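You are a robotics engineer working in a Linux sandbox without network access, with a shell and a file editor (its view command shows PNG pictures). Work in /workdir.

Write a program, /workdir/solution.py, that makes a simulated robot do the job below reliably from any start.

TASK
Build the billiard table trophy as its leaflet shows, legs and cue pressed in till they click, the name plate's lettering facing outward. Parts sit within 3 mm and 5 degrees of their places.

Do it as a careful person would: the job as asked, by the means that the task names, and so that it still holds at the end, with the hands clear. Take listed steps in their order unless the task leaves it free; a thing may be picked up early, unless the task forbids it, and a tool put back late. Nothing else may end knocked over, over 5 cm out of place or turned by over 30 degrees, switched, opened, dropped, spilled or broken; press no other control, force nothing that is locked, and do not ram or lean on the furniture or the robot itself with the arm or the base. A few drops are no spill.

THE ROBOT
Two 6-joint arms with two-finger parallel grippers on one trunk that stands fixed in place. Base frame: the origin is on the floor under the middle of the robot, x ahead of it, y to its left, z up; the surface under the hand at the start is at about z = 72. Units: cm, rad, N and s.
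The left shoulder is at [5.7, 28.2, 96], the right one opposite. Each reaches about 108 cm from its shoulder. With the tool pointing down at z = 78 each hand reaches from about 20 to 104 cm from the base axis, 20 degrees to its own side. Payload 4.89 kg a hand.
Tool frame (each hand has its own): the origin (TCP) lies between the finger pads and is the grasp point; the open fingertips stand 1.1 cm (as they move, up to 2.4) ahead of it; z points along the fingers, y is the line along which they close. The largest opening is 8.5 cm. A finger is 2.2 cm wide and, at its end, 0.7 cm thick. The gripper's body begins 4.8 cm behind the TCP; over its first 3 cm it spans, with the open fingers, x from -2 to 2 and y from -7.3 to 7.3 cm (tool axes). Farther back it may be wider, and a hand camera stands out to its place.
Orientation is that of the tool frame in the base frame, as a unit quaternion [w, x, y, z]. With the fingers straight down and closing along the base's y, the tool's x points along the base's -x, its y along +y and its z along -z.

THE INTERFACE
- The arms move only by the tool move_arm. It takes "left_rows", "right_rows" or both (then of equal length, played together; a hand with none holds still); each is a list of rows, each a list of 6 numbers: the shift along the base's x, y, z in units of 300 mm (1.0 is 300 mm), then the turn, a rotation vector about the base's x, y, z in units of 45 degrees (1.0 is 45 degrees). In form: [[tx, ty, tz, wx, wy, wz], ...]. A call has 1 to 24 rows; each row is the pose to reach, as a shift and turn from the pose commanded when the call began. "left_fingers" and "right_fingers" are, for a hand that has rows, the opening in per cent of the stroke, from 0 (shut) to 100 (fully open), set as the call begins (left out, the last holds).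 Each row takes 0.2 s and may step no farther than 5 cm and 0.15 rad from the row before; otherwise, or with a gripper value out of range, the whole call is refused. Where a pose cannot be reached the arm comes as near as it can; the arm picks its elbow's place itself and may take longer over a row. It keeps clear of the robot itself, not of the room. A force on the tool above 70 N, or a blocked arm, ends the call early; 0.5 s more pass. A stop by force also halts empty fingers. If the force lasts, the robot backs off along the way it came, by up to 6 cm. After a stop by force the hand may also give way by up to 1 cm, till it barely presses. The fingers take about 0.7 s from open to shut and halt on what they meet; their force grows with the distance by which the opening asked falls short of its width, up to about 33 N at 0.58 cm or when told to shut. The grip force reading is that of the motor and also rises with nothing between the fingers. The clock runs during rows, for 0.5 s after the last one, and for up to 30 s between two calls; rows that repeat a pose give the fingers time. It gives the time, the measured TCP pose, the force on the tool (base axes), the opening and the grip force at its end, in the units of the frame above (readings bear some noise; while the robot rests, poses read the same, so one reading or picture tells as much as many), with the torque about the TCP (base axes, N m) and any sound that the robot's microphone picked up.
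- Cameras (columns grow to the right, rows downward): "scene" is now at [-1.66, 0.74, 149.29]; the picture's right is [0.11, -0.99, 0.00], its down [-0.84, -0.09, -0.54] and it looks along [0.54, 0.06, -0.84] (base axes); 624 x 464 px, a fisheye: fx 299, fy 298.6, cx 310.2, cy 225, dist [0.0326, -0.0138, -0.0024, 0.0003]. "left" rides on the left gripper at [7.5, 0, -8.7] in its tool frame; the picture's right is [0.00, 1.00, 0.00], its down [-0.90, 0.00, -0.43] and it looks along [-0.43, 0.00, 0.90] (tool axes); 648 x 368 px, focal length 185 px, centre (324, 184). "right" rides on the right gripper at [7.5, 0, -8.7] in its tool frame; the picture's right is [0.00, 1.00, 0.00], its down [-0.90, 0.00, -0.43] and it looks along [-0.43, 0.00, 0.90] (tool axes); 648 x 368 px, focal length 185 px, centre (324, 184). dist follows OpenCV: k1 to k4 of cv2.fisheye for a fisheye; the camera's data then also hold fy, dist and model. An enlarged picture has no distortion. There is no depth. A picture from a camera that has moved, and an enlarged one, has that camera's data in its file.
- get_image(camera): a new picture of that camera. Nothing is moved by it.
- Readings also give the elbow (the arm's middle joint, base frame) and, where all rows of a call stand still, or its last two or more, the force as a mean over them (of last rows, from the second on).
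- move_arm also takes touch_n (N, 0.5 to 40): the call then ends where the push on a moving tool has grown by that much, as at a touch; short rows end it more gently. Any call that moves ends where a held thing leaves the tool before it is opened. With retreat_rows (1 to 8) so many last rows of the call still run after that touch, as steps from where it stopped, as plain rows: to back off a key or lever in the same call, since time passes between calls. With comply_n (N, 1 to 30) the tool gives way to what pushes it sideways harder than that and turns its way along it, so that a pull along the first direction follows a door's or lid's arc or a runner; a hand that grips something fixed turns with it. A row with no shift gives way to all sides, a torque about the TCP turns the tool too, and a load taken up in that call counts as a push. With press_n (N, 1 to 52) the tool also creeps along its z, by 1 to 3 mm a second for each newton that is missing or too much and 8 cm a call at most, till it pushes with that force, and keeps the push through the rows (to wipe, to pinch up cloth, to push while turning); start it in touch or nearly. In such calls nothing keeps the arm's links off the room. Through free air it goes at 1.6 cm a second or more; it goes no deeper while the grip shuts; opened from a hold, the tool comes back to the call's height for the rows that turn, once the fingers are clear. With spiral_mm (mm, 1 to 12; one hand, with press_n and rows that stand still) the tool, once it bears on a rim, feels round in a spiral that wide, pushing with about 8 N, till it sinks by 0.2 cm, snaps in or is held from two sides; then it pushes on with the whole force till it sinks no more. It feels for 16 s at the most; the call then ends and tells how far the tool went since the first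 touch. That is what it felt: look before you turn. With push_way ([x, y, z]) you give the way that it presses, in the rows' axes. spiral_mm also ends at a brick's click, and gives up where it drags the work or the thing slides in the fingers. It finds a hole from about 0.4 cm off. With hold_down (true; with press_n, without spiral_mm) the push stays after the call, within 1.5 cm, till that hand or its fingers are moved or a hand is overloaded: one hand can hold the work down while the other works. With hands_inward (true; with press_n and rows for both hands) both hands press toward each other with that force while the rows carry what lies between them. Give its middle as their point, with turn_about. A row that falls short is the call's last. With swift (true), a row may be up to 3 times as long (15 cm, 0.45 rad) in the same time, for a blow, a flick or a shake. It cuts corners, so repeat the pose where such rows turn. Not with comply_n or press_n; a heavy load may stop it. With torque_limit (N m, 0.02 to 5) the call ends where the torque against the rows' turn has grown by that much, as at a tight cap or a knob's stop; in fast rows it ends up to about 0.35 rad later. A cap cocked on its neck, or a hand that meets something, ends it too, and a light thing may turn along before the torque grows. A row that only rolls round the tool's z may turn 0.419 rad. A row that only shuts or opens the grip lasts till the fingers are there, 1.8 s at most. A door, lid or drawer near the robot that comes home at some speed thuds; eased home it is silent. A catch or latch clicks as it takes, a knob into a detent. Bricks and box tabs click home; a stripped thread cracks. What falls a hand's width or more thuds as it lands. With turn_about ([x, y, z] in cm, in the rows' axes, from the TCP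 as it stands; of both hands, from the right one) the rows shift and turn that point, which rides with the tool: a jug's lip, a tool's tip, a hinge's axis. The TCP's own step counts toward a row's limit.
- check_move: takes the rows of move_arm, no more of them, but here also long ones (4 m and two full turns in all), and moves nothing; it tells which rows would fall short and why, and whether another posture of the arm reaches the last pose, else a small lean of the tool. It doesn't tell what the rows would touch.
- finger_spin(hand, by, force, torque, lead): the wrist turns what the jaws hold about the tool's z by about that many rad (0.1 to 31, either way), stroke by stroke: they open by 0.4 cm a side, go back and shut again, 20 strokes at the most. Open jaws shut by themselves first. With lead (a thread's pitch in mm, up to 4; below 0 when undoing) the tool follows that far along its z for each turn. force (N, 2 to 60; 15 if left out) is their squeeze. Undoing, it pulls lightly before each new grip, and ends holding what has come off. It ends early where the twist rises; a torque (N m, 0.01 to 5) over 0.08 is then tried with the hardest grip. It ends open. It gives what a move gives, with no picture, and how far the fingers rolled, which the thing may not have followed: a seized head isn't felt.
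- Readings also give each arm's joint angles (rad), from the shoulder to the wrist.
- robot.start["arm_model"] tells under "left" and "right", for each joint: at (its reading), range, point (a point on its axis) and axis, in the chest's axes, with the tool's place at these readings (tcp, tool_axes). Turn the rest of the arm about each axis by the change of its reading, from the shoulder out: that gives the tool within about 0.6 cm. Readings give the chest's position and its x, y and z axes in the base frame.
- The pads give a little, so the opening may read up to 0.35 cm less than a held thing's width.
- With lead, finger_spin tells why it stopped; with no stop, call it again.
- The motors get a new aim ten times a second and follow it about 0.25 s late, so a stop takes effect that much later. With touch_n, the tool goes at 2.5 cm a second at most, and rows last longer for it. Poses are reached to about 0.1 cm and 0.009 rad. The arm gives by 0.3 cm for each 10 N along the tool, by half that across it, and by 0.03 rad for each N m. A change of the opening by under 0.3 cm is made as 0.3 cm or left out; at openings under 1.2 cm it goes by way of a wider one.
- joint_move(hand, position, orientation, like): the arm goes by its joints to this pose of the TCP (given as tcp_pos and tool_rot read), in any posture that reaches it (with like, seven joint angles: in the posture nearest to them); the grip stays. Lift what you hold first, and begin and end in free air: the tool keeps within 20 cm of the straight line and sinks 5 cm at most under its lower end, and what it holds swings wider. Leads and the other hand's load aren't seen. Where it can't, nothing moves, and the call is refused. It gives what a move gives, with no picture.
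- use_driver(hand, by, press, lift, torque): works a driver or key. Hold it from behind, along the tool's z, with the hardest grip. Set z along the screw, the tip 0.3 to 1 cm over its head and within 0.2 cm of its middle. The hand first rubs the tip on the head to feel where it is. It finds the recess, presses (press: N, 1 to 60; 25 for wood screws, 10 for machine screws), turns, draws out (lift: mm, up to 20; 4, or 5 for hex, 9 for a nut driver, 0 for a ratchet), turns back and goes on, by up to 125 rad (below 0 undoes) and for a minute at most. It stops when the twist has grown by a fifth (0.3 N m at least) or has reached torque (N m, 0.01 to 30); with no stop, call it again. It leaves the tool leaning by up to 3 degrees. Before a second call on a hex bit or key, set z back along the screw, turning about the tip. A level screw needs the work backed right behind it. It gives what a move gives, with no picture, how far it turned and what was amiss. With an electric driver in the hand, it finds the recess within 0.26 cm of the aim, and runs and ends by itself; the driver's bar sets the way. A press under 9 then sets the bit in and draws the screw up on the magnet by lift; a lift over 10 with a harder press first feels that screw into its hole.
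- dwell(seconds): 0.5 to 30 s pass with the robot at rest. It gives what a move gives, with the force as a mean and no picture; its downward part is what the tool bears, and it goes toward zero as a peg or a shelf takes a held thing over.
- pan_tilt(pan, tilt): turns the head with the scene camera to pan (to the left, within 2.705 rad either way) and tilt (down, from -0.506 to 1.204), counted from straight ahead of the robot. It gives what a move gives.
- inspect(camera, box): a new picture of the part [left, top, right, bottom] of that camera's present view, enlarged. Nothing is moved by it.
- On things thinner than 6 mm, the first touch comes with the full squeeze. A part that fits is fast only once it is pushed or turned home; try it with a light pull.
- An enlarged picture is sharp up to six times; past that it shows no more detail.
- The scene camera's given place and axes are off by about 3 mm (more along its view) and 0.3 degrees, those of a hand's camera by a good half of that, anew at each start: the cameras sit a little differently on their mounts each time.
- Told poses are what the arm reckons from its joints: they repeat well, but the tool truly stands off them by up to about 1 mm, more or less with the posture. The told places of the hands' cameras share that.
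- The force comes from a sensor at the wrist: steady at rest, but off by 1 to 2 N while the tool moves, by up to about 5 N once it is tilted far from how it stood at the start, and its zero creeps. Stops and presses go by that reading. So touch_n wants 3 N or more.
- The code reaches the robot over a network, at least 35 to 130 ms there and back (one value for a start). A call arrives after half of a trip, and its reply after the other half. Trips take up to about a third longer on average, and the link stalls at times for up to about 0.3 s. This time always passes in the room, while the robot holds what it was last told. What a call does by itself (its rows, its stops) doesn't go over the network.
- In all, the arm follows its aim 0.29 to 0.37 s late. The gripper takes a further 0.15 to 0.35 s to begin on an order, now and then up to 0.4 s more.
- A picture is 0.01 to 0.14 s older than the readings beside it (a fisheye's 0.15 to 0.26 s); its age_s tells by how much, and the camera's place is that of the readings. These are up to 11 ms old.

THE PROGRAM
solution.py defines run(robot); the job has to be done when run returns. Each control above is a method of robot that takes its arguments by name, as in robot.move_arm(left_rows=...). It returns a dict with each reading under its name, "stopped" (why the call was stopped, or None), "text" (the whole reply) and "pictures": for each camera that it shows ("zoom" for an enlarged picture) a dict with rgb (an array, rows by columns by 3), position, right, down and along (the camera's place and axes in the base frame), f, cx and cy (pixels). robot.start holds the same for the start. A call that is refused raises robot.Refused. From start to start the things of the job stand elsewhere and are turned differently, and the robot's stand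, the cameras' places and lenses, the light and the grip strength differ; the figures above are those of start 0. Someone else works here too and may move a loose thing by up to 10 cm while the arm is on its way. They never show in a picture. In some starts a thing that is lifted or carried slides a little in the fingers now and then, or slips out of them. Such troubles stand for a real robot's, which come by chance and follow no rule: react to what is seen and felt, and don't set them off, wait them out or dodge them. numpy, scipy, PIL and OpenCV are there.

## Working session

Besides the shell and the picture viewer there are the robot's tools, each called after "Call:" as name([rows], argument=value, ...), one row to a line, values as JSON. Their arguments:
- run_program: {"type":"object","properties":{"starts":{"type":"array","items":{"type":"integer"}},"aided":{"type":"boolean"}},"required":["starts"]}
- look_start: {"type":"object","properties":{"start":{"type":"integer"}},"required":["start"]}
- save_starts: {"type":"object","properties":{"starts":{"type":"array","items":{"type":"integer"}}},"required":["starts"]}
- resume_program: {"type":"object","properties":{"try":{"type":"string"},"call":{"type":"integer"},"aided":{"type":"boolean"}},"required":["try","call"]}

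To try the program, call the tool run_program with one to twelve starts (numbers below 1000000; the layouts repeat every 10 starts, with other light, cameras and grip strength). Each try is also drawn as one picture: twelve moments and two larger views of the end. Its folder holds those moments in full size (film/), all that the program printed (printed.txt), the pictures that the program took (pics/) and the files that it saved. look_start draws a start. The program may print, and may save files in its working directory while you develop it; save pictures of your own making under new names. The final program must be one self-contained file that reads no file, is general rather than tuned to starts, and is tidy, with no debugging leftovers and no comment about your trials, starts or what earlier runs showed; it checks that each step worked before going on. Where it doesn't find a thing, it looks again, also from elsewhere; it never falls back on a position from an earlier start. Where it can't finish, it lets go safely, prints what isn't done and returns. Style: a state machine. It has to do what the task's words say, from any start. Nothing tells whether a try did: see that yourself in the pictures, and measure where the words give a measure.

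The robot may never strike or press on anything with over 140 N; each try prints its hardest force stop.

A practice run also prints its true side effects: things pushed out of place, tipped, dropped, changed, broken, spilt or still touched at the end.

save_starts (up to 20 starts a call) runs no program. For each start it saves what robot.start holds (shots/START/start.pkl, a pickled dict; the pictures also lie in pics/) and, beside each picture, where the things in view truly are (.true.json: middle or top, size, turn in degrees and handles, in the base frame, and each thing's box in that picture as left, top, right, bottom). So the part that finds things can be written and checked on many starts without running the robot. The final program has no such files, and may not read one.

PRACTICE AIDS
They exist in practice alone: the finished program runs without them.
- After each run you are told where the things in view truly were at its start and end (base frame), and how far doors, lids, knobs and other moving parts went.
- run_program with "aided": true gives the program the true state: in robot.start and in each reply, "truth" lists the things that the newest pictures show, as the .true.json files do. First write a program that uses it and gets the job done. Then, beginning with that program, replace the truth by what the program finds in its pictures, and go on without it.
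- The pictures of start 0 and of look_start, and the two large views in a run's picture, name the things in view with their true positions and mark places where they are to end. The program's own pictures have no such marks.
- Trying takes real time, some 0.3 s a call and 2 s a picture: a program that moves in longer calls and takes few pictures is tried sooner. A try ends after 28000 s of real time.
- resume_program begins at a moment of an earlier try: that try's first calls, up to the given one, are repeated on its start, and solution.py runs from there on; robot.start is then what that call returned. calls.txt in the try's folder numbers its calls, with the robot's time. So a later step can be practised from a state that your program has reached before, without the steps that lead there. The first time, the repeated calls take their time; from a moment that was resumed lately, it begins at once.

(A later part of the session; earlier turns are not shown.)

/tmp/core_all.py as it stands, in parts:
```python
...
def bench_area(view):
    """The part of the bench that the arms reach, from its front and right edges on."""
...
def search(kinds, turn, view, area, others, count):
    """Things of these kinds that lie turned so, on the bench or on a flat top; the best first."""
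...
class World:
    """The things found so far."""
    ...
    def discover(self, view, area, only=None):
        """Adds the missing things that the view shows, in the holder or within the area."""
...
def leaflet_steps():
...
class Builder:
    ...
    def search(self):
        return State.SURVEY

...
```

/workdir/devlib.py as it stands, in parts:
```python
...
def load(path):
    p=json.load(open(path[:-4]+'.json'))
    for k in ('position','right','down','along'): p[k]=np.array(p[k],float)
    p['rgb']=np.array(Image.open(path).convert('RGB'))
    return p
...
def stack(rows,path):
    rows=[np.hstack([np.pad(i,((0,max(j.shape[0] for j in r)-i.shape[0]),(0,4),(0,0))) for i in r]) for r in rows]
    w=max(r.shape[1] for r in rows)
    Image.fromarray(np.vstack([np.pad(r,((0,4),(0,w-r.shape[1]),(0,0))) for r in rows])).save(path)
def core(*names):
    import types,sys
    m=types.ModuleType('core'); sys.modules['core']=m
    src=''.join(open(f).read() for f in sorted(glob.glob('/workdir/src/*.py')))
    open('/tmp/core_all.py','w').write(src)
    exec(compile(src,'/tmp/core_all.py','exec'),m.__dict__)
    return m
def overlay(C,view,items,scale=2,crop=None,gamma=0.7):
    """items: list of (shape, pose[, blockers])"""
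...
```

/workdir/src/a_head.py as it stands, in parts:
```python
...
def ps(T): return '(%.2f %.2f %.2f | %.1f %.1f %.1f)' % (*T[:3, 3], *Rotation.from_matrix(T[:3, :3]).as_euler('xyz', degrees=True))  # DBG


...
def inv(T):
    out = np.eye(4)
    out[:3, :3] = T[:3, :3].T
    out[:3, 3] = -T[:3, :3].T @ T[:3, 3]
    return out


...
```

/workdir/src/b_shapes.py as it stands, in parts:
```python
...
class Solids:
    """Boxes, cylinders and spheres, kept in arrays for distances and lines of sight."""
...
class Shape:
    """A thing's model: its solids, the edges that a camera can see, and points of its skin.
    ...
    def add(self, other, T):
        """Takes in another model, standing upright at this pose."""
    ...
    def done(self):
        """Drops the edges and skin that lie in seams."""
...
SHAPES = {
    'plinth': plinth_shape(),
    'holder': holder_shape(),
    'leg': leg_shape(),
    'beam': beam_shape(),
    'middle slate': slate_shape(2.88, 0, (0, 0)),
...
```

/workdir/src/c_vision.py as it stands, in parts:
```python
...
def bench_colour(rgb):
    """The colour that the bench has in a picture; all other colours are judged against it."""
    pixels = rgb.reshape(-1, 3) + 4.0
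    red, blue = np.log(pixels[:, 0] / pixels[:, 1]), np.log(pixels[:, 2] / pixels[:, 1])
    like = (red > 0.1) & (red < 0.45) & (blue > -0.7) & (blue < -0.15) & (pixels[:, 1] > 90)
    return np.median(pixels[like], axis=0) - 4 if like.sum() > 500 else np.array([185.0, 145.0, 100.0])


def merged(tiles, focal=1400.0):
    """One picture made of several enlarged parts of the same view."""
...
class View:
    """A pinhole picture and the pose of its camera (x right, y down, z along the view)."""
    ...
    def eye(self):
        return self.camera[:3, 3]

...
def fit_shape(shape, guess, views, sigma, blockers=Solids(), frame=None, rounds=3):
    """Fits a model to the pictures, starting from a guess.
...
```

```bash
cd /workdir; ls runs/009_start0; cut -c1-230 runs/009_start0/log.txt | head -150
```

```text
calls.txt
film
film.png
fits.pkl
log.txt
pics
printed.txt
solution.py
  0   0.0 == SURVEY rear left leg
 11  11.1    plinth (69.28 10.96 71.90 | -0.2 -0.1 -89.2) 0.84
 11  11.1    holder (72.77 33.95 71.96 | -0.2 -0.0 -89.9) 0.87
 11  11.1    leaflet (92.99 10.04 71.83 | -0.0 -0.1 -90.2) 0.46
 11  11.1    leaflet (94.32 77.18 71.93 | -0.1 0.4 -89.4) 0.40
 11  11.1    score board (85.58 57.15 72.00 | 0.3 0.1 -105.1) 0.38
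 11  11.1    bar (74.51 53.55 72.00 | -0.0 0.0 -90.0) 0.94
 11  11.1    abacus (69.75 76.15 71.99 | -0.1 -0.4 -88.8) 0.36
 11  11.1    end slate (84.70 -0.39 71.99 | -0.2 0.0 -90.7) 0.92
 11  11.1    end slate (85.41 18.88 71.98 | -0.2 0.0 -85.3) 0.87
 11  11.1    middle slate (84.65 10.01 71.98 | 0.1 -0.1 90.0) 0.86
 11  11.1    beam (51.07 -0.16 71.97 | -0.0 -0.1 -133.3) 0.93
 11  11.1    beam (50.65 -12.46 71.99 | -0.0 0.1 -8.2) 0.81
 11  11.1    long rail (75.14 -15.83 71.98 | 0.1 0.0 72.4) 0.88
 11  11.1    long rail (83.08 -15.23 71.98 | 0.0 -0.1 95.9) 0.76
 11  11.1    short rail (64.62 -9.86 72.00 | -0.0 0.1 -71.8) 0.96
 11  11.1    short rail (89.13 -14.90 72.00 | -0.0 0.0 -81.6) 0.75
 11  11.1    nut (67.52 46.71 72.00 | -0.0 0.0 0.0) 0.87
 11  11.1    nut (67.54 60.15 71.99 | 0.0 0.0 0.1) 0.85
 11  11.1    nut (67.50 53.45 72.00 | 0.0 0.0 -0.1) 0.85
 11  11.1    red bead (60.94 53.30 71.97 | -0.0 0.0 0.1) 0.83
 11  11.1    yellow bead (60.85 46.52 72.01 | 0.0 -0.0 -0.0) 0.77
 11  11.1    leg (50.55 35.42 73.08 | 0.0 89.1 -117.9) 0.83
 11  11.1    leg (49.72 22.86 73.08 | 0.0 89.0 -106.3) 0.81
 11  11.1    leg (95.44 44.09 73.07 | -0.0 89.0 -87.2) 0.46
 11  11.1    white ball (56.18 18.68 72.95 | -0.0 -0.0 0.0) 0.64
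 11  11.1    red ball (87.12 47.44 72.94 | -0.0 -0.0 0.2) 0.91
 11  11.1    yellow ball (75.78 29.76 74.75 | -0.0 -0.0 0.0) 0.72
 11  11.1    cue (84.65 39.07 72.52 | 0.4 0.5 -89.9) 0.71
 11  11.1    plate (79.30 32.64 72.29 | -0.0 -0.3 -90.3) 0.78
 11  11.1 == CALIBRATE rear left leg
 11  11.1   route 1 top 84.20 lack 0.00 (67.36 11.48 84.20 | 180.0 0.0 164.8)
 13  46.9   cal (67.38 11.43 84.23 | 180.0 0.1 164.9) (69.42 10.53 71.98 | 0.1 0.2 -89.3) 0.85 0.90
 13  46.9   route 1 top 86.20 lack 0.00 (70.44 12.59 86.20 | 180.0 0.0 54.8)
 15  51.1   cal (70.45 12.63 86.13 | -179.9 0.1 54.6) (69.29 10.72 71.98 | 0.0 -0.0 -89.3) 1.00 0.96
 15  51.1   route 1 top 86.20 lack 0.00 (69.45 8.97 86.20 | 180.0 0.0 -85.2)
 18  59.0   cal (69.38 8.96 86.24 | -179.9 0.2 -85.2) (69.54 10.71 72.00 | -0.2 0.1 -89.3) 0.99 0.95
 18  59.0   route 1 top 80.51 lack 0.00 (63.87 12.43 80.51 | 180.0 25.0 164.8)
 20  64.0   cal (63.90 12.40 80.51 | 179.9 25.1 164.5) (69.41 10.53 71.98 | 0.1 0.2 -89.2) 0.98 0.89
 20  64.0   drifts [-0.01  0.    0.    0.   -0.   -0.    0.    0.   -0.01 -0.    0.    0.01] cost 24.27
 20  64.0   camera left (0.16 -0.01 -0.02 | 0.0 -0.1 -0.2) (7.58 0.02 -8.73 | -25.4 0.1 90.1) (7.59 0.17 -8.75 | -25.4 -0.1 90.0) (69.42 10.67 72.00 | 0.0 0.1 -89.1)
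 20  64.0   route 1 top 112.00 lack 0.00 (40.00 62.00 112.00 | 180.0 0.0 180.0)
 21  69.1   route 1 top 84.30 lack 0.00 (67.69 9.65 84.30 | -180.0 0.0 -149.7)
 24  75.6   cal (67.75 9.70 84.36 | 179.8 0.3 -149.7) (69.34 10.61 71.94 | 0.1 -0.0 -89.1) 1.00 0.93
 24  75.6   route 1 top 86.30 lack 0.00 (69.06 12.63 86.30 | -180.0 0.0 100.3)
 26  79.8   cal (69.08 12.54 86.27 | -180.0 -0.0 100.4) (69.65 10.85 71.89 | -0.0 0.2 -89.0) 0.99 0.94
 26  79.8   route 1 top 86.30 lack 0.00 (70.96 9.39 86.30 | 180.0 0.0 -39.7)
 29  87.8   cal (70.93 9.38 86.28 | 179.9 -0.0 -39.5) (69.67 10.41 71.94 | 0.1 0.1 -89.1) 1.00 0.96
 29  87.8   route 1 top 80.61 lack 0.00 (64.57 7.83 80.61 | -180.0 25.0 -149.7)
 31  92.7   cal (64.61 7.82 80.64 | -180.0 25.1 -149.6) (69.42 10.64 71.87 | 0.1 -0.0 -89.1) 0.96 0.90
 31  92.7   drifts [ 0.01  0.   -0.01 -0.   -0.01  0.03  0.    0.   -0.01 -0.01  0.   -0.02] cost 22.83
 31  92.7   camera right (-0.11 0.19 0.01 | -0.1 0.0 0.1) (7.50 -0.09 -8.74 | -25.5 0.0 90.1) (7.32 -0.20 -8.82 | -25.5 0.1 90.1) (69.58 10.63 72.01 | 0.1 0.1 -89.1)
 31  92.7 == CHOOSE rear left leg
 31  92.7   pick left leg (48.40 30.47 74.73 | 180.0 -45.0 62.0) cost 0.55 
 31  92.7 == APPROACH rear left leg
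 31  92.7   route 1 top 112.00 lack 0.00 (40.00 -62.00 112.00 | 180.0 0.0 180.0)
 32  98.7   route 1 top 80.73 lack 0.00 (48.40 30.47 80.73 | 180.0 -45.0 62.0)
 35 104.1   near leg (50.72 35.17 73.10 | 0.0 89.1 -118.0) merit 0.74 seen 1.00 moved [-0.13  0.09  0.02]
 35 104.1   pick (48.27 30.56 74.74 | 180.0 -45.0 61.9) cost 0.55 open 3.17
 35 104.1 == GRASP rear left leg
 35 104.1   route 1 top 79.24 lack 0.00 (48.27 30.56 79.24 | 180.0 -45.0 61.9)
 37 108.1     settle (-0.04 0.06 0.07 | 0.2 0.3 0.2)
 38 109.3     settle (0.02 -0.02 -0.05 | -0.1 -0.1 -0.1)
 39 110.4     settle (0.01 -0.02 -0.04 | -0.1 -0.1 -0.1)
 41 114.0   down None (0.05 0.03 -0.04 | -0.1 -0.1 -0.1)
 42 115.4   width 2.29 2.27 32.90 [1.3, -1.0, 1.5]
 42 115.4 == CARRY rear left leg
 44 117.3   held leg merit 0.80 seen 0.77 change (-0.01 -0.09 -0.03 | -0.4 -0.1 0.4)
 44 117.3   place (73.76 17.80 78.65 | -179.5 44.0 165.7) drop 0 cost 0.44
 44 117.3   route 3 top 83.26 lack 0.00 (73.76 17.80 81.35 | -179.5 44.0 165.7)
 46 124.8 == ALIGN rear left leg
 48 124.8   held leg merit 0.73 seen 1.00 change (-0.11 0.07 0.36 | -0.1 4.9 0.1)
 48 124.8   work (69.40 10.68 71.99 | 0.1 0.0 -89.2) q 0.96 seen 0.77 moved (-0.05 -0.18 -0.02 | -0.0 -0.0 -0.1) [0.01 0.01 0.01]
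 48 124.8   miss [[0.15 0.09 2.56]]
 49 127.4     settle (-0.00 0.04 0.09 | 0.3 0.4 0.2)
 50 128.5     settle (-0.01 0.02 -0.03 | 0.0 -0.3 -0.4)
 51 129.7     settle (-0.02 -0.09 -0.02 | -0.3 -0.1 -0.0)
 54 130.9   held leg merit 0.71 seen 1.00 change (0.03 -0.02 -0.06 | 0.1 0.3 -0.1)
 54 130.9   work (69.41 10.66 71.99 | 0.1 0.1 -89.2) q 0.96 seen 0.77 moved (0.01 0.00 -0.01 | 0.0 0.0 0.1) [0.01 0.01 0.01]
 54 130.9   miss [[-0.13  0.05  1.66]]
 55 132.8     settle (0.00 0.04 -0.06 | 0.1 -0.1 0.3)
 56 134.0     settle (0.03 -0.05 0.06 | -0.1 -0.2 -0.1)
 57 135.1     settle (-0.01 0.06 -0.04 | -0.1 0.4 -0.3)
 60 136.3   held leg merit 0.71 seen 1.00 change (-0.06 0.03 0.05 | -0.1 -0.3 0.0)
 60 136.3   work (69.37 10.66 72.00 | 0.1 0.1 -89.1) q 0.97 seen 0.76 moved (0.00 -0.04 0.01 | 0.0 0.0 0.0) [0.01 0.01 0.01]
 60 136.3   miss [[ 0.17 -0.08  1.67]]
 61 138.2     settle (-0.05 0.05 -0.05 | 0.1 -0.3 0.3)
 62 139.4     settle (0.04 0.01 0.04 | -0.1 0.2 -0.1)
 63 140.5     settle (-0.05 -0.04 0.01 | -0.1 0.2 -0.1)
 64 141.7 == INSERT rear left leg
 65 144.6     reply {'stopped': "stopped in row 11 (left hand): the force on the tool changed by as much as was asked; the commanded pose now lies on the row's line, as far along as the tool got", 'stopped in row 11 (left hand)': 
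 65 144.6   insert stopped in row 11 (left hand): the force on the tool changed by as much as was asked; the commanded pose now lies on the row's line, as far along as the tool got left 0.21 (0.09 -0.00 0.21 | -0.4 -0.2 -0.3) [-0.
 66 147.3   pressed time_s: 147.3
left_tcp_pos: [73.05, 17.89, 76.95]
left_tool_rot: [0.435, 0.117, 0.891, -0.057]
left_ (0.24 0.04 -1.58 | 0.4 -3.1 -0.2) [-6.5, 1.3, 50.1]
 68 147.3   held leg merit 0.45 seen 0.91 change (-0.91 -0.03 -1.42 | 0.4 -6.6 -0.3)
 68 147.3   work (69.34 10.64 72.01 | 0.0 0.1 -89.1) q 0.93 seen 0.84 moved (0.02 -0.03 0.02 | -0.1 0.0 0.0) [0.01 0.   0.  ]
 68 147.3   miss [[ 0.16 -0.02  0.14]]
 68 147.3 == RELEASE rear left leg
 69 150.3     reply {'heard': 'snap'}
 69 150.3   opened 2.65 [-6.4, 1.0, 48.5]
 70 151.9     reply {'stopped': 'stopped in row 6 (left hand): the held thing left the tool; the commanded pose is now the measured one', 'stopped in row 6 (left hand)': 'the held thing left the tool; the commanded pose is now the
 70 151.9 == CHECK rear left leg
 73 153.7   work (69.38 10.67 72.01 | 0.0 0.1 -89.1) q 0.96 seen 0.73 moved (-0.03 0.04 0.00 | 0.0 -0.0 -0.0) [0.01 0.   0.01]
 73 153.7   placed (-0.09 -0.03 -0.01 | 0.0 0.5 0.0) merit 0.85 [-0.1  -0.01 -0.01]
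 73 153.7 == CHOOSE rear right leg
 73 153.7   pick left leg (48.55 17.51 74.73 | 180.0 -45.0 73.7) cost 0.58 
 73 153.7 == APPROACH rear right leg
 73 153.7   route 3 top 81.80 lack 0.00 (48.55 17.51 80.73 | 180.0 -45.0 73.7)
 77 161.2   near leg (49.89 22.60 73.08 | 0.0 89.0 -106.1) merit 0.73 seen 1.00 moved [-0.12  0.07 -0.01]
 77 161.2   near white ball (56.26 18.36 73.07 | 0.0 0.0 -0.0) merit 0.83 seen 1.00 moved [-0.22  0.02  0.12]
 77 161.2   pick (48.43 17.58 74.72 | 180.0 -45.0 73.8) cost 0.58 open 3.17
 77 161.2 == GRASP rear right leg
 77 161.2   route 1 top 79.22 lack 0.00 (48.43 17.58 79.22 | 180.0 -45.0 73.8)
 79 165.2     settle (-0.02 -0.01 -0.00 | 0.0 -0.0 0.0)
 80 167.5   down None (0.03 -0.02 -0.03 | 0.0 -0.0 0.0)
 81 168.9   width 2.29 2.27 32.90 [1.3, -1.3, 1.7]
 81 168.9 == CARRY rear right leg
 83 171.0   held leg merit 0.83 seen 0.77 change (0.01 -0.07 -0.00 | -0.8 0.0 0.8)
 83 171.0   place (73.76 4.63 78.65 | -178.7 44.1 166.4) drop 0 cost 0.43
 83 171.0   route 3 top 83.29 lack 0.00 (73.76 4.63 81.35 | -178.7 44.1 166.4)
 85 178.2 == ALIGN rear right leg
 87 178.2   held leg merit 0.72 seen 1.00 change (-0.17 0.04 0.36 | 0.1 4.7 -0.1)
 87 178.2   work (69.41 10.66 72.02 | 0.0 0.1 -89.0) q 0.96 seen 0.72 moved (0.01 0.03 0.01 | -0.0 -0.0 0.1) [0.01 0.02 0.01]
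 87 178.2   miss [[-0.01 -0.02  2.54]]
 88 180.3     settle (0.00 -0.00 0.00 | -0.1 0.3 0.1)
 89 181.5     settle (0.03 0.00 -0.00 | -0.1 -0.2 -0.1)
 89 181.5 == INSERT rear right leg
 90 184.2     reply {'stopped': "stopped in row 10 (left hand): the force on the tool changed by as much as was asked; the commanded pose now lies on the row's line, as far along as the tool got", 'stopped in row 10 (left hand)': 
 90 184.2   insert stopped in row 10 (left hand): the force on the tool changed by as much as was asked; the commanded pose now lies on the row's line, as far along as the tool got left 0.13 (0.14 -0.06 0.13 | -0.2 0.0 0.1) [-0.1,
 91 186.3     reply {'stopped': 'stopped in row 8 (left hand): the force on the tool passed its limit at 70 N (the readings are from after the stop); the commanded pose is now the measured one', 'heard': 'snap', 'stops so far': '1
 91 186.3   pressed time_s: 186.3
left_tcp_pos: [73.38, 4.65, 77.0]
left_tool_rot: [0.423, 0.111, 0.898, -0.058]
left_ft (0.23 -0.02 -1.60 | 0.2 -1.8 0.1) [-5.5, -1.2, 0.1]
 93 186.3   held leg merit 0.43 seen 0.85 change (-0.76 -0.01 -1.53 | 0.1 -7.1 -0.1)
 93 186.3   work (69.39 10.65 72.00 | -0.1 0.1 -89.0) q 0.93 seen 0.62 moved (0.01 -0.02 -0.02 | -0.1 0.0 -0.0) [0.01 0.02 0.01]
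 93 186.3   miss [[ 0.03 -0.    0.13]]
 93 186.3 == RELEASE rear right leg
 94 188.7     reply {'stops so far': '1, the hardest at 70 N'}
 94 188.7   opened 2.83 [-1.7, 0.1, 0.8]
 95 191.2     reply {'stops so far': '1, the hardest at 70 N'}
 95 191.2 == CHECK rear right leg
 96 193.1     reply {'stops so far': '1, the hardest at 70 N'}
 98 193.1   work (69.39 10.67 72.02 | -0.0 0.1 -89.1) q 0.97 seen 0.61 moved (-0.02 -0.00 0.02 | 0.1 -0.0 -0.0) [0.01 0.03 0.01]
 98 193.1   placed (0.02 -0.02 -0.01 | -0.0 0.1 0.0) merit 0.85 [ 0.02 -0.02 -0.01]
 98 193.1 == CHOOSE front left leg
 98 193.1   pick left leg (95.65 38.65 75.13 | 171.0 -30.0 92.8) cost 5.91 
 98 193.1 == APPROACH front left leg
```

```bash
cd /workdir; cat > dbg.py <<'EOF'
"""dbg.py RUN out idx...   draws recorded fits;  dbg.py RUN list [from to]"""
import sys,pickle,os
from devlib import *
C=core()
def rundir(r): return glob.glob(f'/workdir/runs/{r}*')[0] if not os.path.isdir(r) else r
def records(r):
    out=[]
    with open(rundir(r)+'/fits.pkl','rb') as f:
        while True:
            try: out.append(pickle.load(f))
            except EOFError: return out
def solids(d): return C.Solids(d['poses'],d['halves'],d['kinds'])
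def views(r,rec):
    out=[]
    for i,cam,bench,bl in rec['views']:
        f=glob.glob(rundir(r)+'/pics/%03d_*.png'%i)
        v=C.View(load(f[0]),bench,blockers=solids(bl)); v.camera=cam; out.append(v)
    return out
def shape(kind):
    if kind in C.SHAPES: return C.SHAPES[kind]
    s=C.Shape().add(C.SHAPES['plinth'],np.eye(4))
    for st in C.leaflet_steps()[:kind+1]:
        if st.kind not in C.BALLS: s.add(C.SHAPES[st.kind],st.seat)
    return s.done()
def survey(r,first=None):
    d=rundir(r); L=[l.split() for l in open(d+'/calls.txt')]
    k=[i for i,l in enumerate(L) if l[3]=='pan_tilt'][first or 0]
    ids=[]
    for l in L[k+2:]:
        if l[3]!='inspect': break
        ids.append(int(l[0]))
    return C.View(C.merged([load(d+'/pics/%03d_zoom.png'%i) for i in ids]),C.bench_colour(load(d+'/pics/000_scene.png')['rgb']))
if __name__=='__main__':
    r=sys.argv[1]; R=records(r)
    if sys.argv[2]=='list':
        a,b=map(int,sys.argv[3:5])
        print(' '.join(f"{i}:{x['call']}:{x['kind']}" for i,x in enumerate(R) if a<=x['call']<=b))
    else:
        ims=[]
        for a in sys.argv[2:]:
            call,kind,*k=a.split(':'); k=int(k[0]) if k else 0
            rec=[x for x in R if x['call']==int(call) and str(x['kind']).startswith(kind)][-1]
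            v=views(r,rec)[k]; ims.append(overlay(C,v,[(shape(rec['kind']),rec['pose'],solids(rec['blockers']))],1))
        stack([ims[i:i+2] for i in range(0,len(ims),2)],'/tmp/m.png')
EOF
head -14 runs/009_start0/calls.txt | tr '\n' ';'; ls runs/009_start0/pics | head -30 | tr '\n' ' '; python3 dbg.py 009 list 30 75
```

```text
1 4.3 s move_arm;2 8.7 s move_arm;3 10.0 s pan_tilt;4 11.1 s dwell;5 11.2 s inspect;6 11.4 s inspect;7 11.5 s inspect;8 11.6 s inspect;9 11.8 s inspect;10 11.9 s inspect;11 12.1 s inspect;12 46.9 s move_arm;13 47.0 s inspect;14 51.1 s move_arm;000_left.json 000_left.png 000_right.json 000_right.png 000_scene.json 000_scene.png 006_zoom.json 006_zoom.png 007_zoom.json 007_zoom.png 008_zoom.json 008_zoom.png 009_zoom.json 009_zoom.png 010_zoom.json 010_zoom.png 011_zoom.json 011_zoom.png 012_zoom.json 012_zoom.png 015_zoom.json 015_zoom.png 017_zoom.json 017_zoom.png 021_zoom.json 021_zoom.png 024_zoom.json 024_zoom.png 030_zoom.json 030_zoom.png 7:31:plinth 8:35:leg 9:44:leg 10:48:leg 11:48:plinth 12:54:leg 13:54:plinth 14:60:leg 15:60:plinth 16:68:leg 17:68:plinth 18:73:plinth 19:73:leg
```

```bash
cd /workdir; python3 - <<'EOF'
s=open('dbg.py').read()
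s=s.replace('''def views(r,rec):''','''def picfile(r,call):
    d=rundir(r); ids=[int(l.split()[0]) for l in open(d+'/calls.txt') if l.split()[3]=='inspect']
    return sorted(glob.glob(d+'/pics/*_zoom.png'),key=lambda f:int(os.path.basename(f).split('_')[0]))[ids.index(call)]
def views(r,rec):''')
s=s.replace("f=glob.glob(rundir(r)+'/pics/%03d_*.png'%i)","f=[picfile(r,i)]").replace("load(d+'/pics/%03d_zoom.png'%i)","load(picfile(r,i))")
open('dbg.py','w').write(s)
EOF
python3 dbg.py 009 44:leg 48:leg 68:leg 73:leg
```

```text
(no output)
```

View /tmp/m.png

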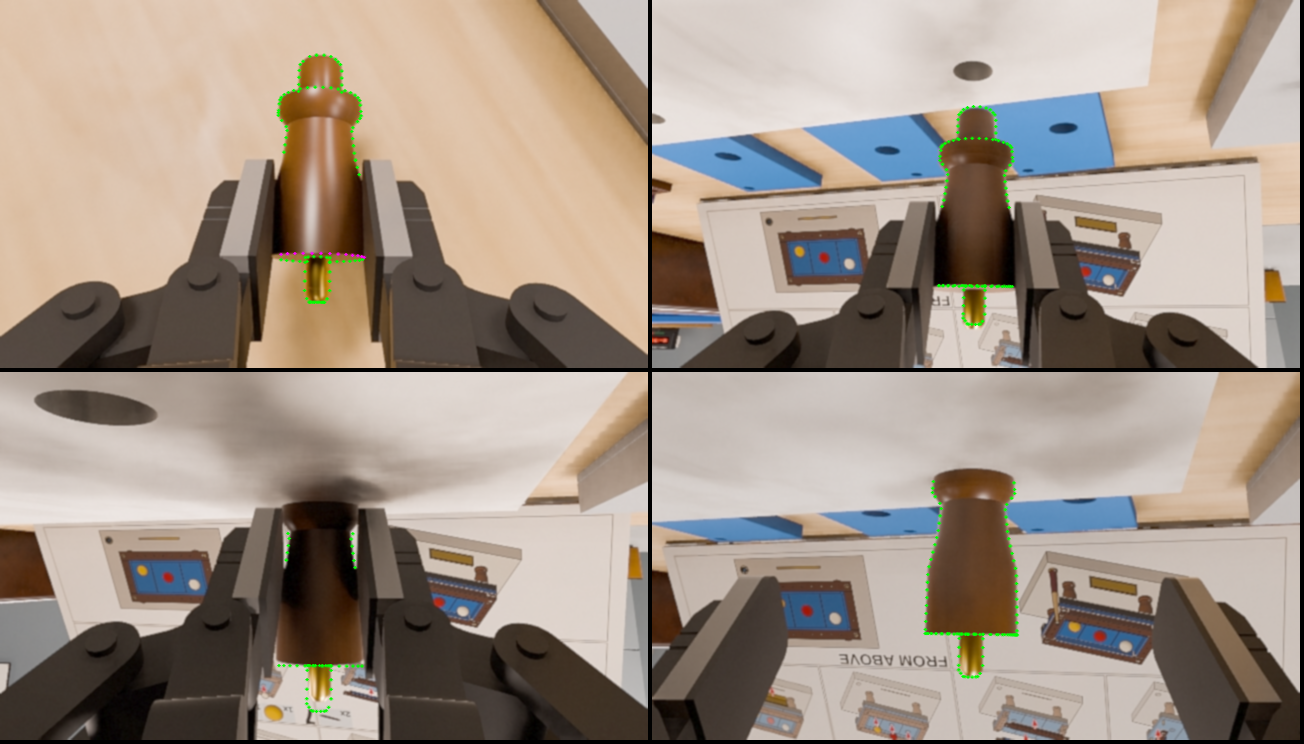

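```bash
cd /workdir; cat > t14.py <<'EOF'
from dbg import *
R=records('009')
for x in R:
    if x['kind']=='leg' and abs(x['sigma'][4]-.08)<1e-6 and x['call']<140:
        V=views('009',x); 
        if x['call'] in (44,83): ref=C.inv(x['frame'])@x['guess']
        g=x['frame']@ref if x['call'] not in(68,93) else x['guess']
        line='%d'%x['call']
        for vs,sig in ((V[:1],x['sigma']),(V[:1],[.04,.06,.04,.01,.008,.01])):
            f=C.fit_shape(C.SHAPES['leg'],g,vs,np.array(sig),solids(x['blockers']),x['frame'])
            line+=' | %s q%.2f'%(C.ps(C.inv(g)@f.pose),f.quality)
        print(line)
EOF
python3 t14.py; sed -n '150,400p' runs/009_start0/log.txt | grep -v 'settle\|reply\|^left\|route' | cut -c1-170 | head -42
```

```text
44 | (-0.01 -0.05 0.03 | 0.6 -0.1 -0.1) q0.91 | (-0.01 -0.05 0.03 | 0.5 -0.1 -0.0) q0.91
48 | (-0.11 0.02 -0.05 | 0.6 0.0 -0.0) q0.88 | (-0.10 0.02 -0.05 | 0.6 0.1 -0.0) q0.88
54 | (-0.10 0.00 -0.14 | 0.5 5.1 -0.0) q0.82 | (-0.10 0.01 -0.03 | 0.5 0.2 -0.0) q0.87
60 | (-0.12 0.05 -0.13 | 0.7 5.0 -0.0) q0.81 | (-0.12 0.04 -0.02 | 0.5 0.2 0.0) q0.87
68 | (0.02 0.02 -0.79 | -0.1 -1.4 0.1) q0.05 | (0.00 0.01 0.01 | -0.0 -0.0 0.0) q0.01
83 | (-0.01 0.01 -0.01 | 1.1 0.0 -0.0) q0.94 | (-0.01 0.01 -0.01 | 1.1 0.0 -0.0) q0.95
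87 | (0.05 0.06 -0.14 | 1.1 0.8 -0.0) q0.78 | (-0.13 0.06 -0.04 | 1.0 0.2 -0.0) q0.91
93 | (-0.34 0.06 1.04 | -0.5 0.6 0.1) q0.29 | (0.00 0.02 0.02 | 0.0 -0.0 0.0) q0.03
107 | (-0.27 -0.12 -0.36 | -0.2 -1.9 -0.1) q0.46 | (0.00 -0.08 0.01 | -0.7 0.0 -0.0) q0.17
111 | (-0.91 -0.07 -0.18 | -0.8 5.7 0.0) q0.68 | (-0.02 0.11 -0.02 | 0.7 0.2 0.0) q0.24
114 | (-0.87 -0.10 -0.20 | -0.7 5.7 0.0) q0.71 | (-0.01 -0.03 -0.09 | -0.6 0.3 0.0) q0.38
122 | (-0.41 -0.08 0.58 | -0.5 0.8 -0.0) q0.23 | (0.00 -0.01 0.02 | 0.0 -0.0 -0.0) q0.02
 98 193.1 == APPROACH front left leg
101 200.1   near leg (96.74 43.88 73.08 | 2.0 89.3 -94.2) merit 0.84 seen 1.00 moved [ 0.52  0.14 -0.01]
101 200.1   pick (95.86 38.84 75.13 | 171.0 -30.0 83.9) cost 4.12 open 3.17
101 200.1 == GRASP front left leg
104 206.7   down None (0.02 0.03 -0.01 | -0.0 -0.3 -0.2)
105 208.0   width 2.29 2.27 33.20 [0.7, -0.9, 2.1]
105 208.0 == CARRY front left leg
107 210.0   held leg merit 0.83 seen 0.77 change (0.07 0.27 -0.03 | 0.3 0.2 -1.0)
107 210.0   place (64.37 17.77 78.61 | 178.1 59.7 164.1) drop 0 cost 0.75
109 218.0 == ALIGN front left leg
111 218.0   held leg merit 0.76 seen 1.00 change (0.07 0.08 -0.06 | -0.1 0.0 -0.0)
111 218.0   work (69.37 10.66 72.00 | 0.1 0.1 -89.2) q 0.92 seen 1.00 moved (0.01 -0.02 -0.01 | 0.1 0.0 -0.1) [0.01 0.01 0.01]
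111 218.0   miss [[-0.03  0.17  2.66]]
114 220.2   held leg merit 0.76 seen 1.00 change (-0.01 -0.04 0.02 | -0.0 0.2 0.1)
114 220.2   work (69.36 10.65 71.99 | 0.0 0.1 -89.2) q 0.91 seen 1.00 moved (0.01 -0.01 -0.01 | -0.0 0.0 -0.0) [0.01 0.01 0.01]
114 220.2   miss [[-0.   -0.03  1.71]]
118 225.6 == INSERT front left leg
119 228.6   insert stopped in row 11 (left hand): the force on the tool changed by as much as was asked; the commanded pose now lies on the row's line, as far along as th
120 231.4   pressed time_s: 231.4
122 231.4   held leg merit 0.72 seen 0.63 change (-1.58 0.05 -0.89 | -0.3 4.5 0.5)
122 231.4   work (69.39 10.64 71.98 | -0.0 0.1 -89.1) q 0.91 seen 1.00 moved (0.02 0.03 -0.02 | -0.0 0.0 0.0) [0.01 0.   0.01]
122 231.4   miss [[-0.2   0.05 -0.04]]
122 231.4 == RELEASE front left leg
123 232.9   opened 2.75 [-2.2, -1.0, -0.8]
124 235.5 == CHECK front left leg
127 237.3   work (69.36 10.65 71.98 | 0.1 0.1 -89.2) q 0.87 seen 1.00 moved (-0.01 -0.02 -0.00 | 0.1 0.0 -0.0) [0.01 0.   0.01]
127 237.3   placed (0.00 -0.00 0.00 | -0.1 0.2 0.0) merit 0.79 [-0. -0.  0.]
127 237.3 == CHOOSE front right leg
127 237.3 !! not found
127 237.3 == SEARCH front right leg
127 237.3 == SURVEY front right leg
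138 245.8    plinth (69.36 10.65 71.98 | 0.1 0.1 -89.2) 0.84
138 245.8    holder (73.06 33.61 71.96 | -0.2 -0.0 -89.9) 0.87
138 245.8    leaflet (93.28 9.71 71.83 | -0.0 -0.1 -90.2) 0.46
138 245.8    leaflet (94.61 76.85 71.93 | -0.1 0.4 -89.4) 0.40
138 245.8    score board (85.87 56.81 72.00 | 0.3 0.1 -105.1) 0.38
138 245.8    bar (74.80 53.21 72.00 | -0.0 0.0 -90.0) 0.94
138 245.8    abacus (70.04 75.82 71.99 | -0.1 -0.4 -88.8) 0.36
138 245.8    end slate (85.00 -0.73 71.99 | -0.2 0.0 -90.7) 0.92
138 245.8    end slate (85.70 18.54 71.98 | -0.2 0.0 -85.3) 0.87
138 245.8    middle slate (84.94 9.67 71.98 | 0.1 -0.1 90.0) 0.86
138 245.8    beam (51.36 -0.49 71.97 | -0.0 -0.1 -133.3) 0.93
```

```bash
cd /workdir; cat > t15.py <<'EOF'
from dbg import *
v=survey('009'); w=C.World(); w.area=C.bench_area(v); w.discover(v,w.area); print(w.area, v.size)
im=overlay(C,v,[(t.shape,t.pose) for t in w.things],1,10); print(im.shape)
stack([[im[:,:1000][250:]]],'/tmp/m.png')
for t in C.search(['leg'],C.LYING,v,w.area,w.things,24)[:8]: print(t.middle,t.merit,t.seen)
EOF
python3 t15.py
```

```text
[[ 31. -26.]
 [114.  80.]] [2642 2642]
(992, 1546, 3)
[63.5  43.36 73.13] 0.37743214563313937 0.9840127897681854
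[63.9  43.23 73.12] 0.2656623639568397 0.9918099918099919
[73.02 60.81 74.52] 0.21707164778016919 1.0
```

View /tmp/m.png

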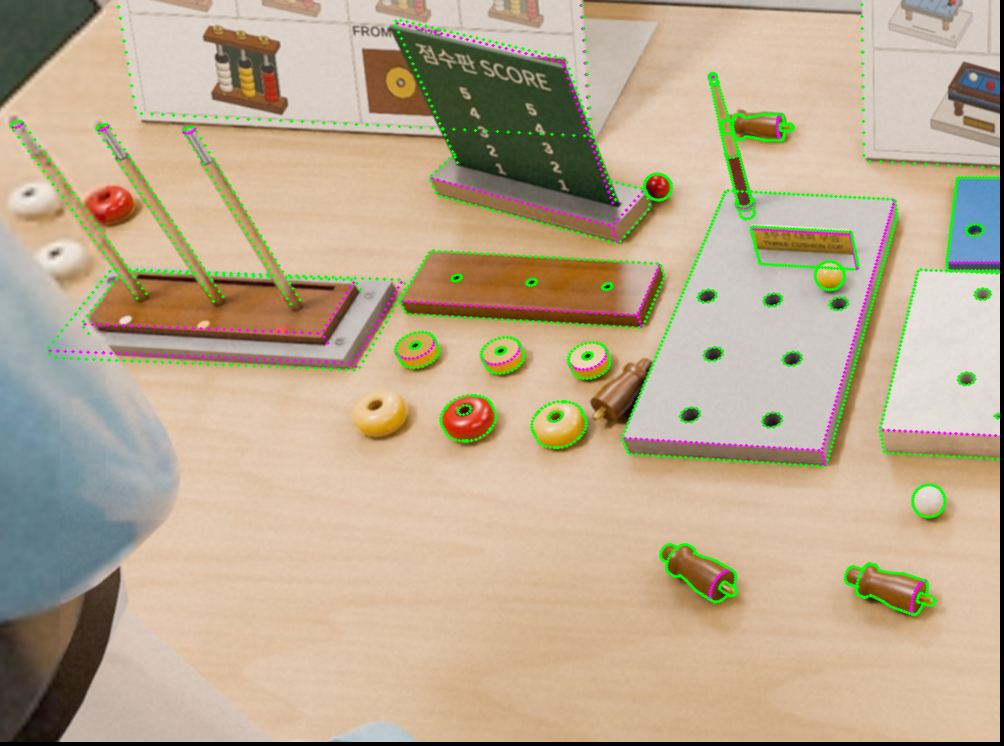

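```bash
cd /workdir; sed -n '200,900p' runs/009_start0/log.txt | grep 'near\|pick\|  leg\|!!' | cut -c1-170 | tail -n +4| head -24; python3 dbg.py 009 list 138 160
```

```text
138 245.8    leg (66.27 17.20 73.39 | 0.1 0.1 -89.2) 0.84
138 245.8    leg (75.98 3.94 73.06 | 0.0 89.0 6.2) 0.63
138 245.8   pick left leg (80.31 4.41 74.64 | 180.0 0.0 -173.8) cost 5.98 aside
141 259.4   near leg (76.17 3.51 73.08 | -0.0 89.0 -0.2) merit 0.05 seen 1.00 moved [ 0.2  -0.78  0.02]
142 259.4 !! not where it was
142 259.4 !! not found
153 269.1    leg (75.06 17.33 73.40 | 0.1 0.1 -89.2) 0.74
153 269.1    leg (75.26 4.13 73.37 | 0.1 0.1 -89.2) 0.73
153 269.1    leg (66.27 17.20 73.39 | 0.1 0.1 -89.2) 0.84
153 269.1    leg (75.99 3.93 73.06 | 0.0 89.0 6.5) 0.64
153 269.1   pick left leg (80.31 4.42 74.64 | -180.0 0.0 -173.6) cost 5.99 aside
156 282.1   near leg (76.11 3.51 73.05 | -0.1 88.8 -0.6) merit 0.05 seen 1.00 moved [ 0.14 -0.79 -0.  ]
157 282.1 !! not where it was
157 282.1 !! not found
168 291.8    leg (75.06 17.33 73.40 | 0.1 0.1 -89.2) 0.74
168 291.8    leg (75.26 4.13 73.37 | 0.1 0.1 -89.2) 0.73
168 291.8    leg (66.27 17.20 73.39 | 0.1 0.1 -89.2) 0.84
168 291.8    leg (76.00 3.81 73.06 | 0.0 89.0 7.8) 0.62
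168 291.8   pick left leg (80.31 4.40 74.64 | -180.0 0.0 -172.2) cost 6.26 aside
171 305.4   near leg (76.18 3.50 73.00 | -0.2 88.9 -0.6) merit 0.05 seen 1.00 moved [ 0.2  -0.76 -0.07]
172 305.4 !! not where it was
172 305.4 !! not found
184 316.4    leg (75.06 17.33 73.40 | 0.1 0.1 -89.2) 0.74
184 316.4    leg (75.26 4.13 73.37 | 0.1 0.1 -89.2) 0.73
39:141:leg 40:142:leg 41:142:leg 42:142:leg 43:142:leg 44:156:leg 45:157:leg 46:157:leg 47:157:leg 48:157:leg 49:157:leg 50:157:leg
```

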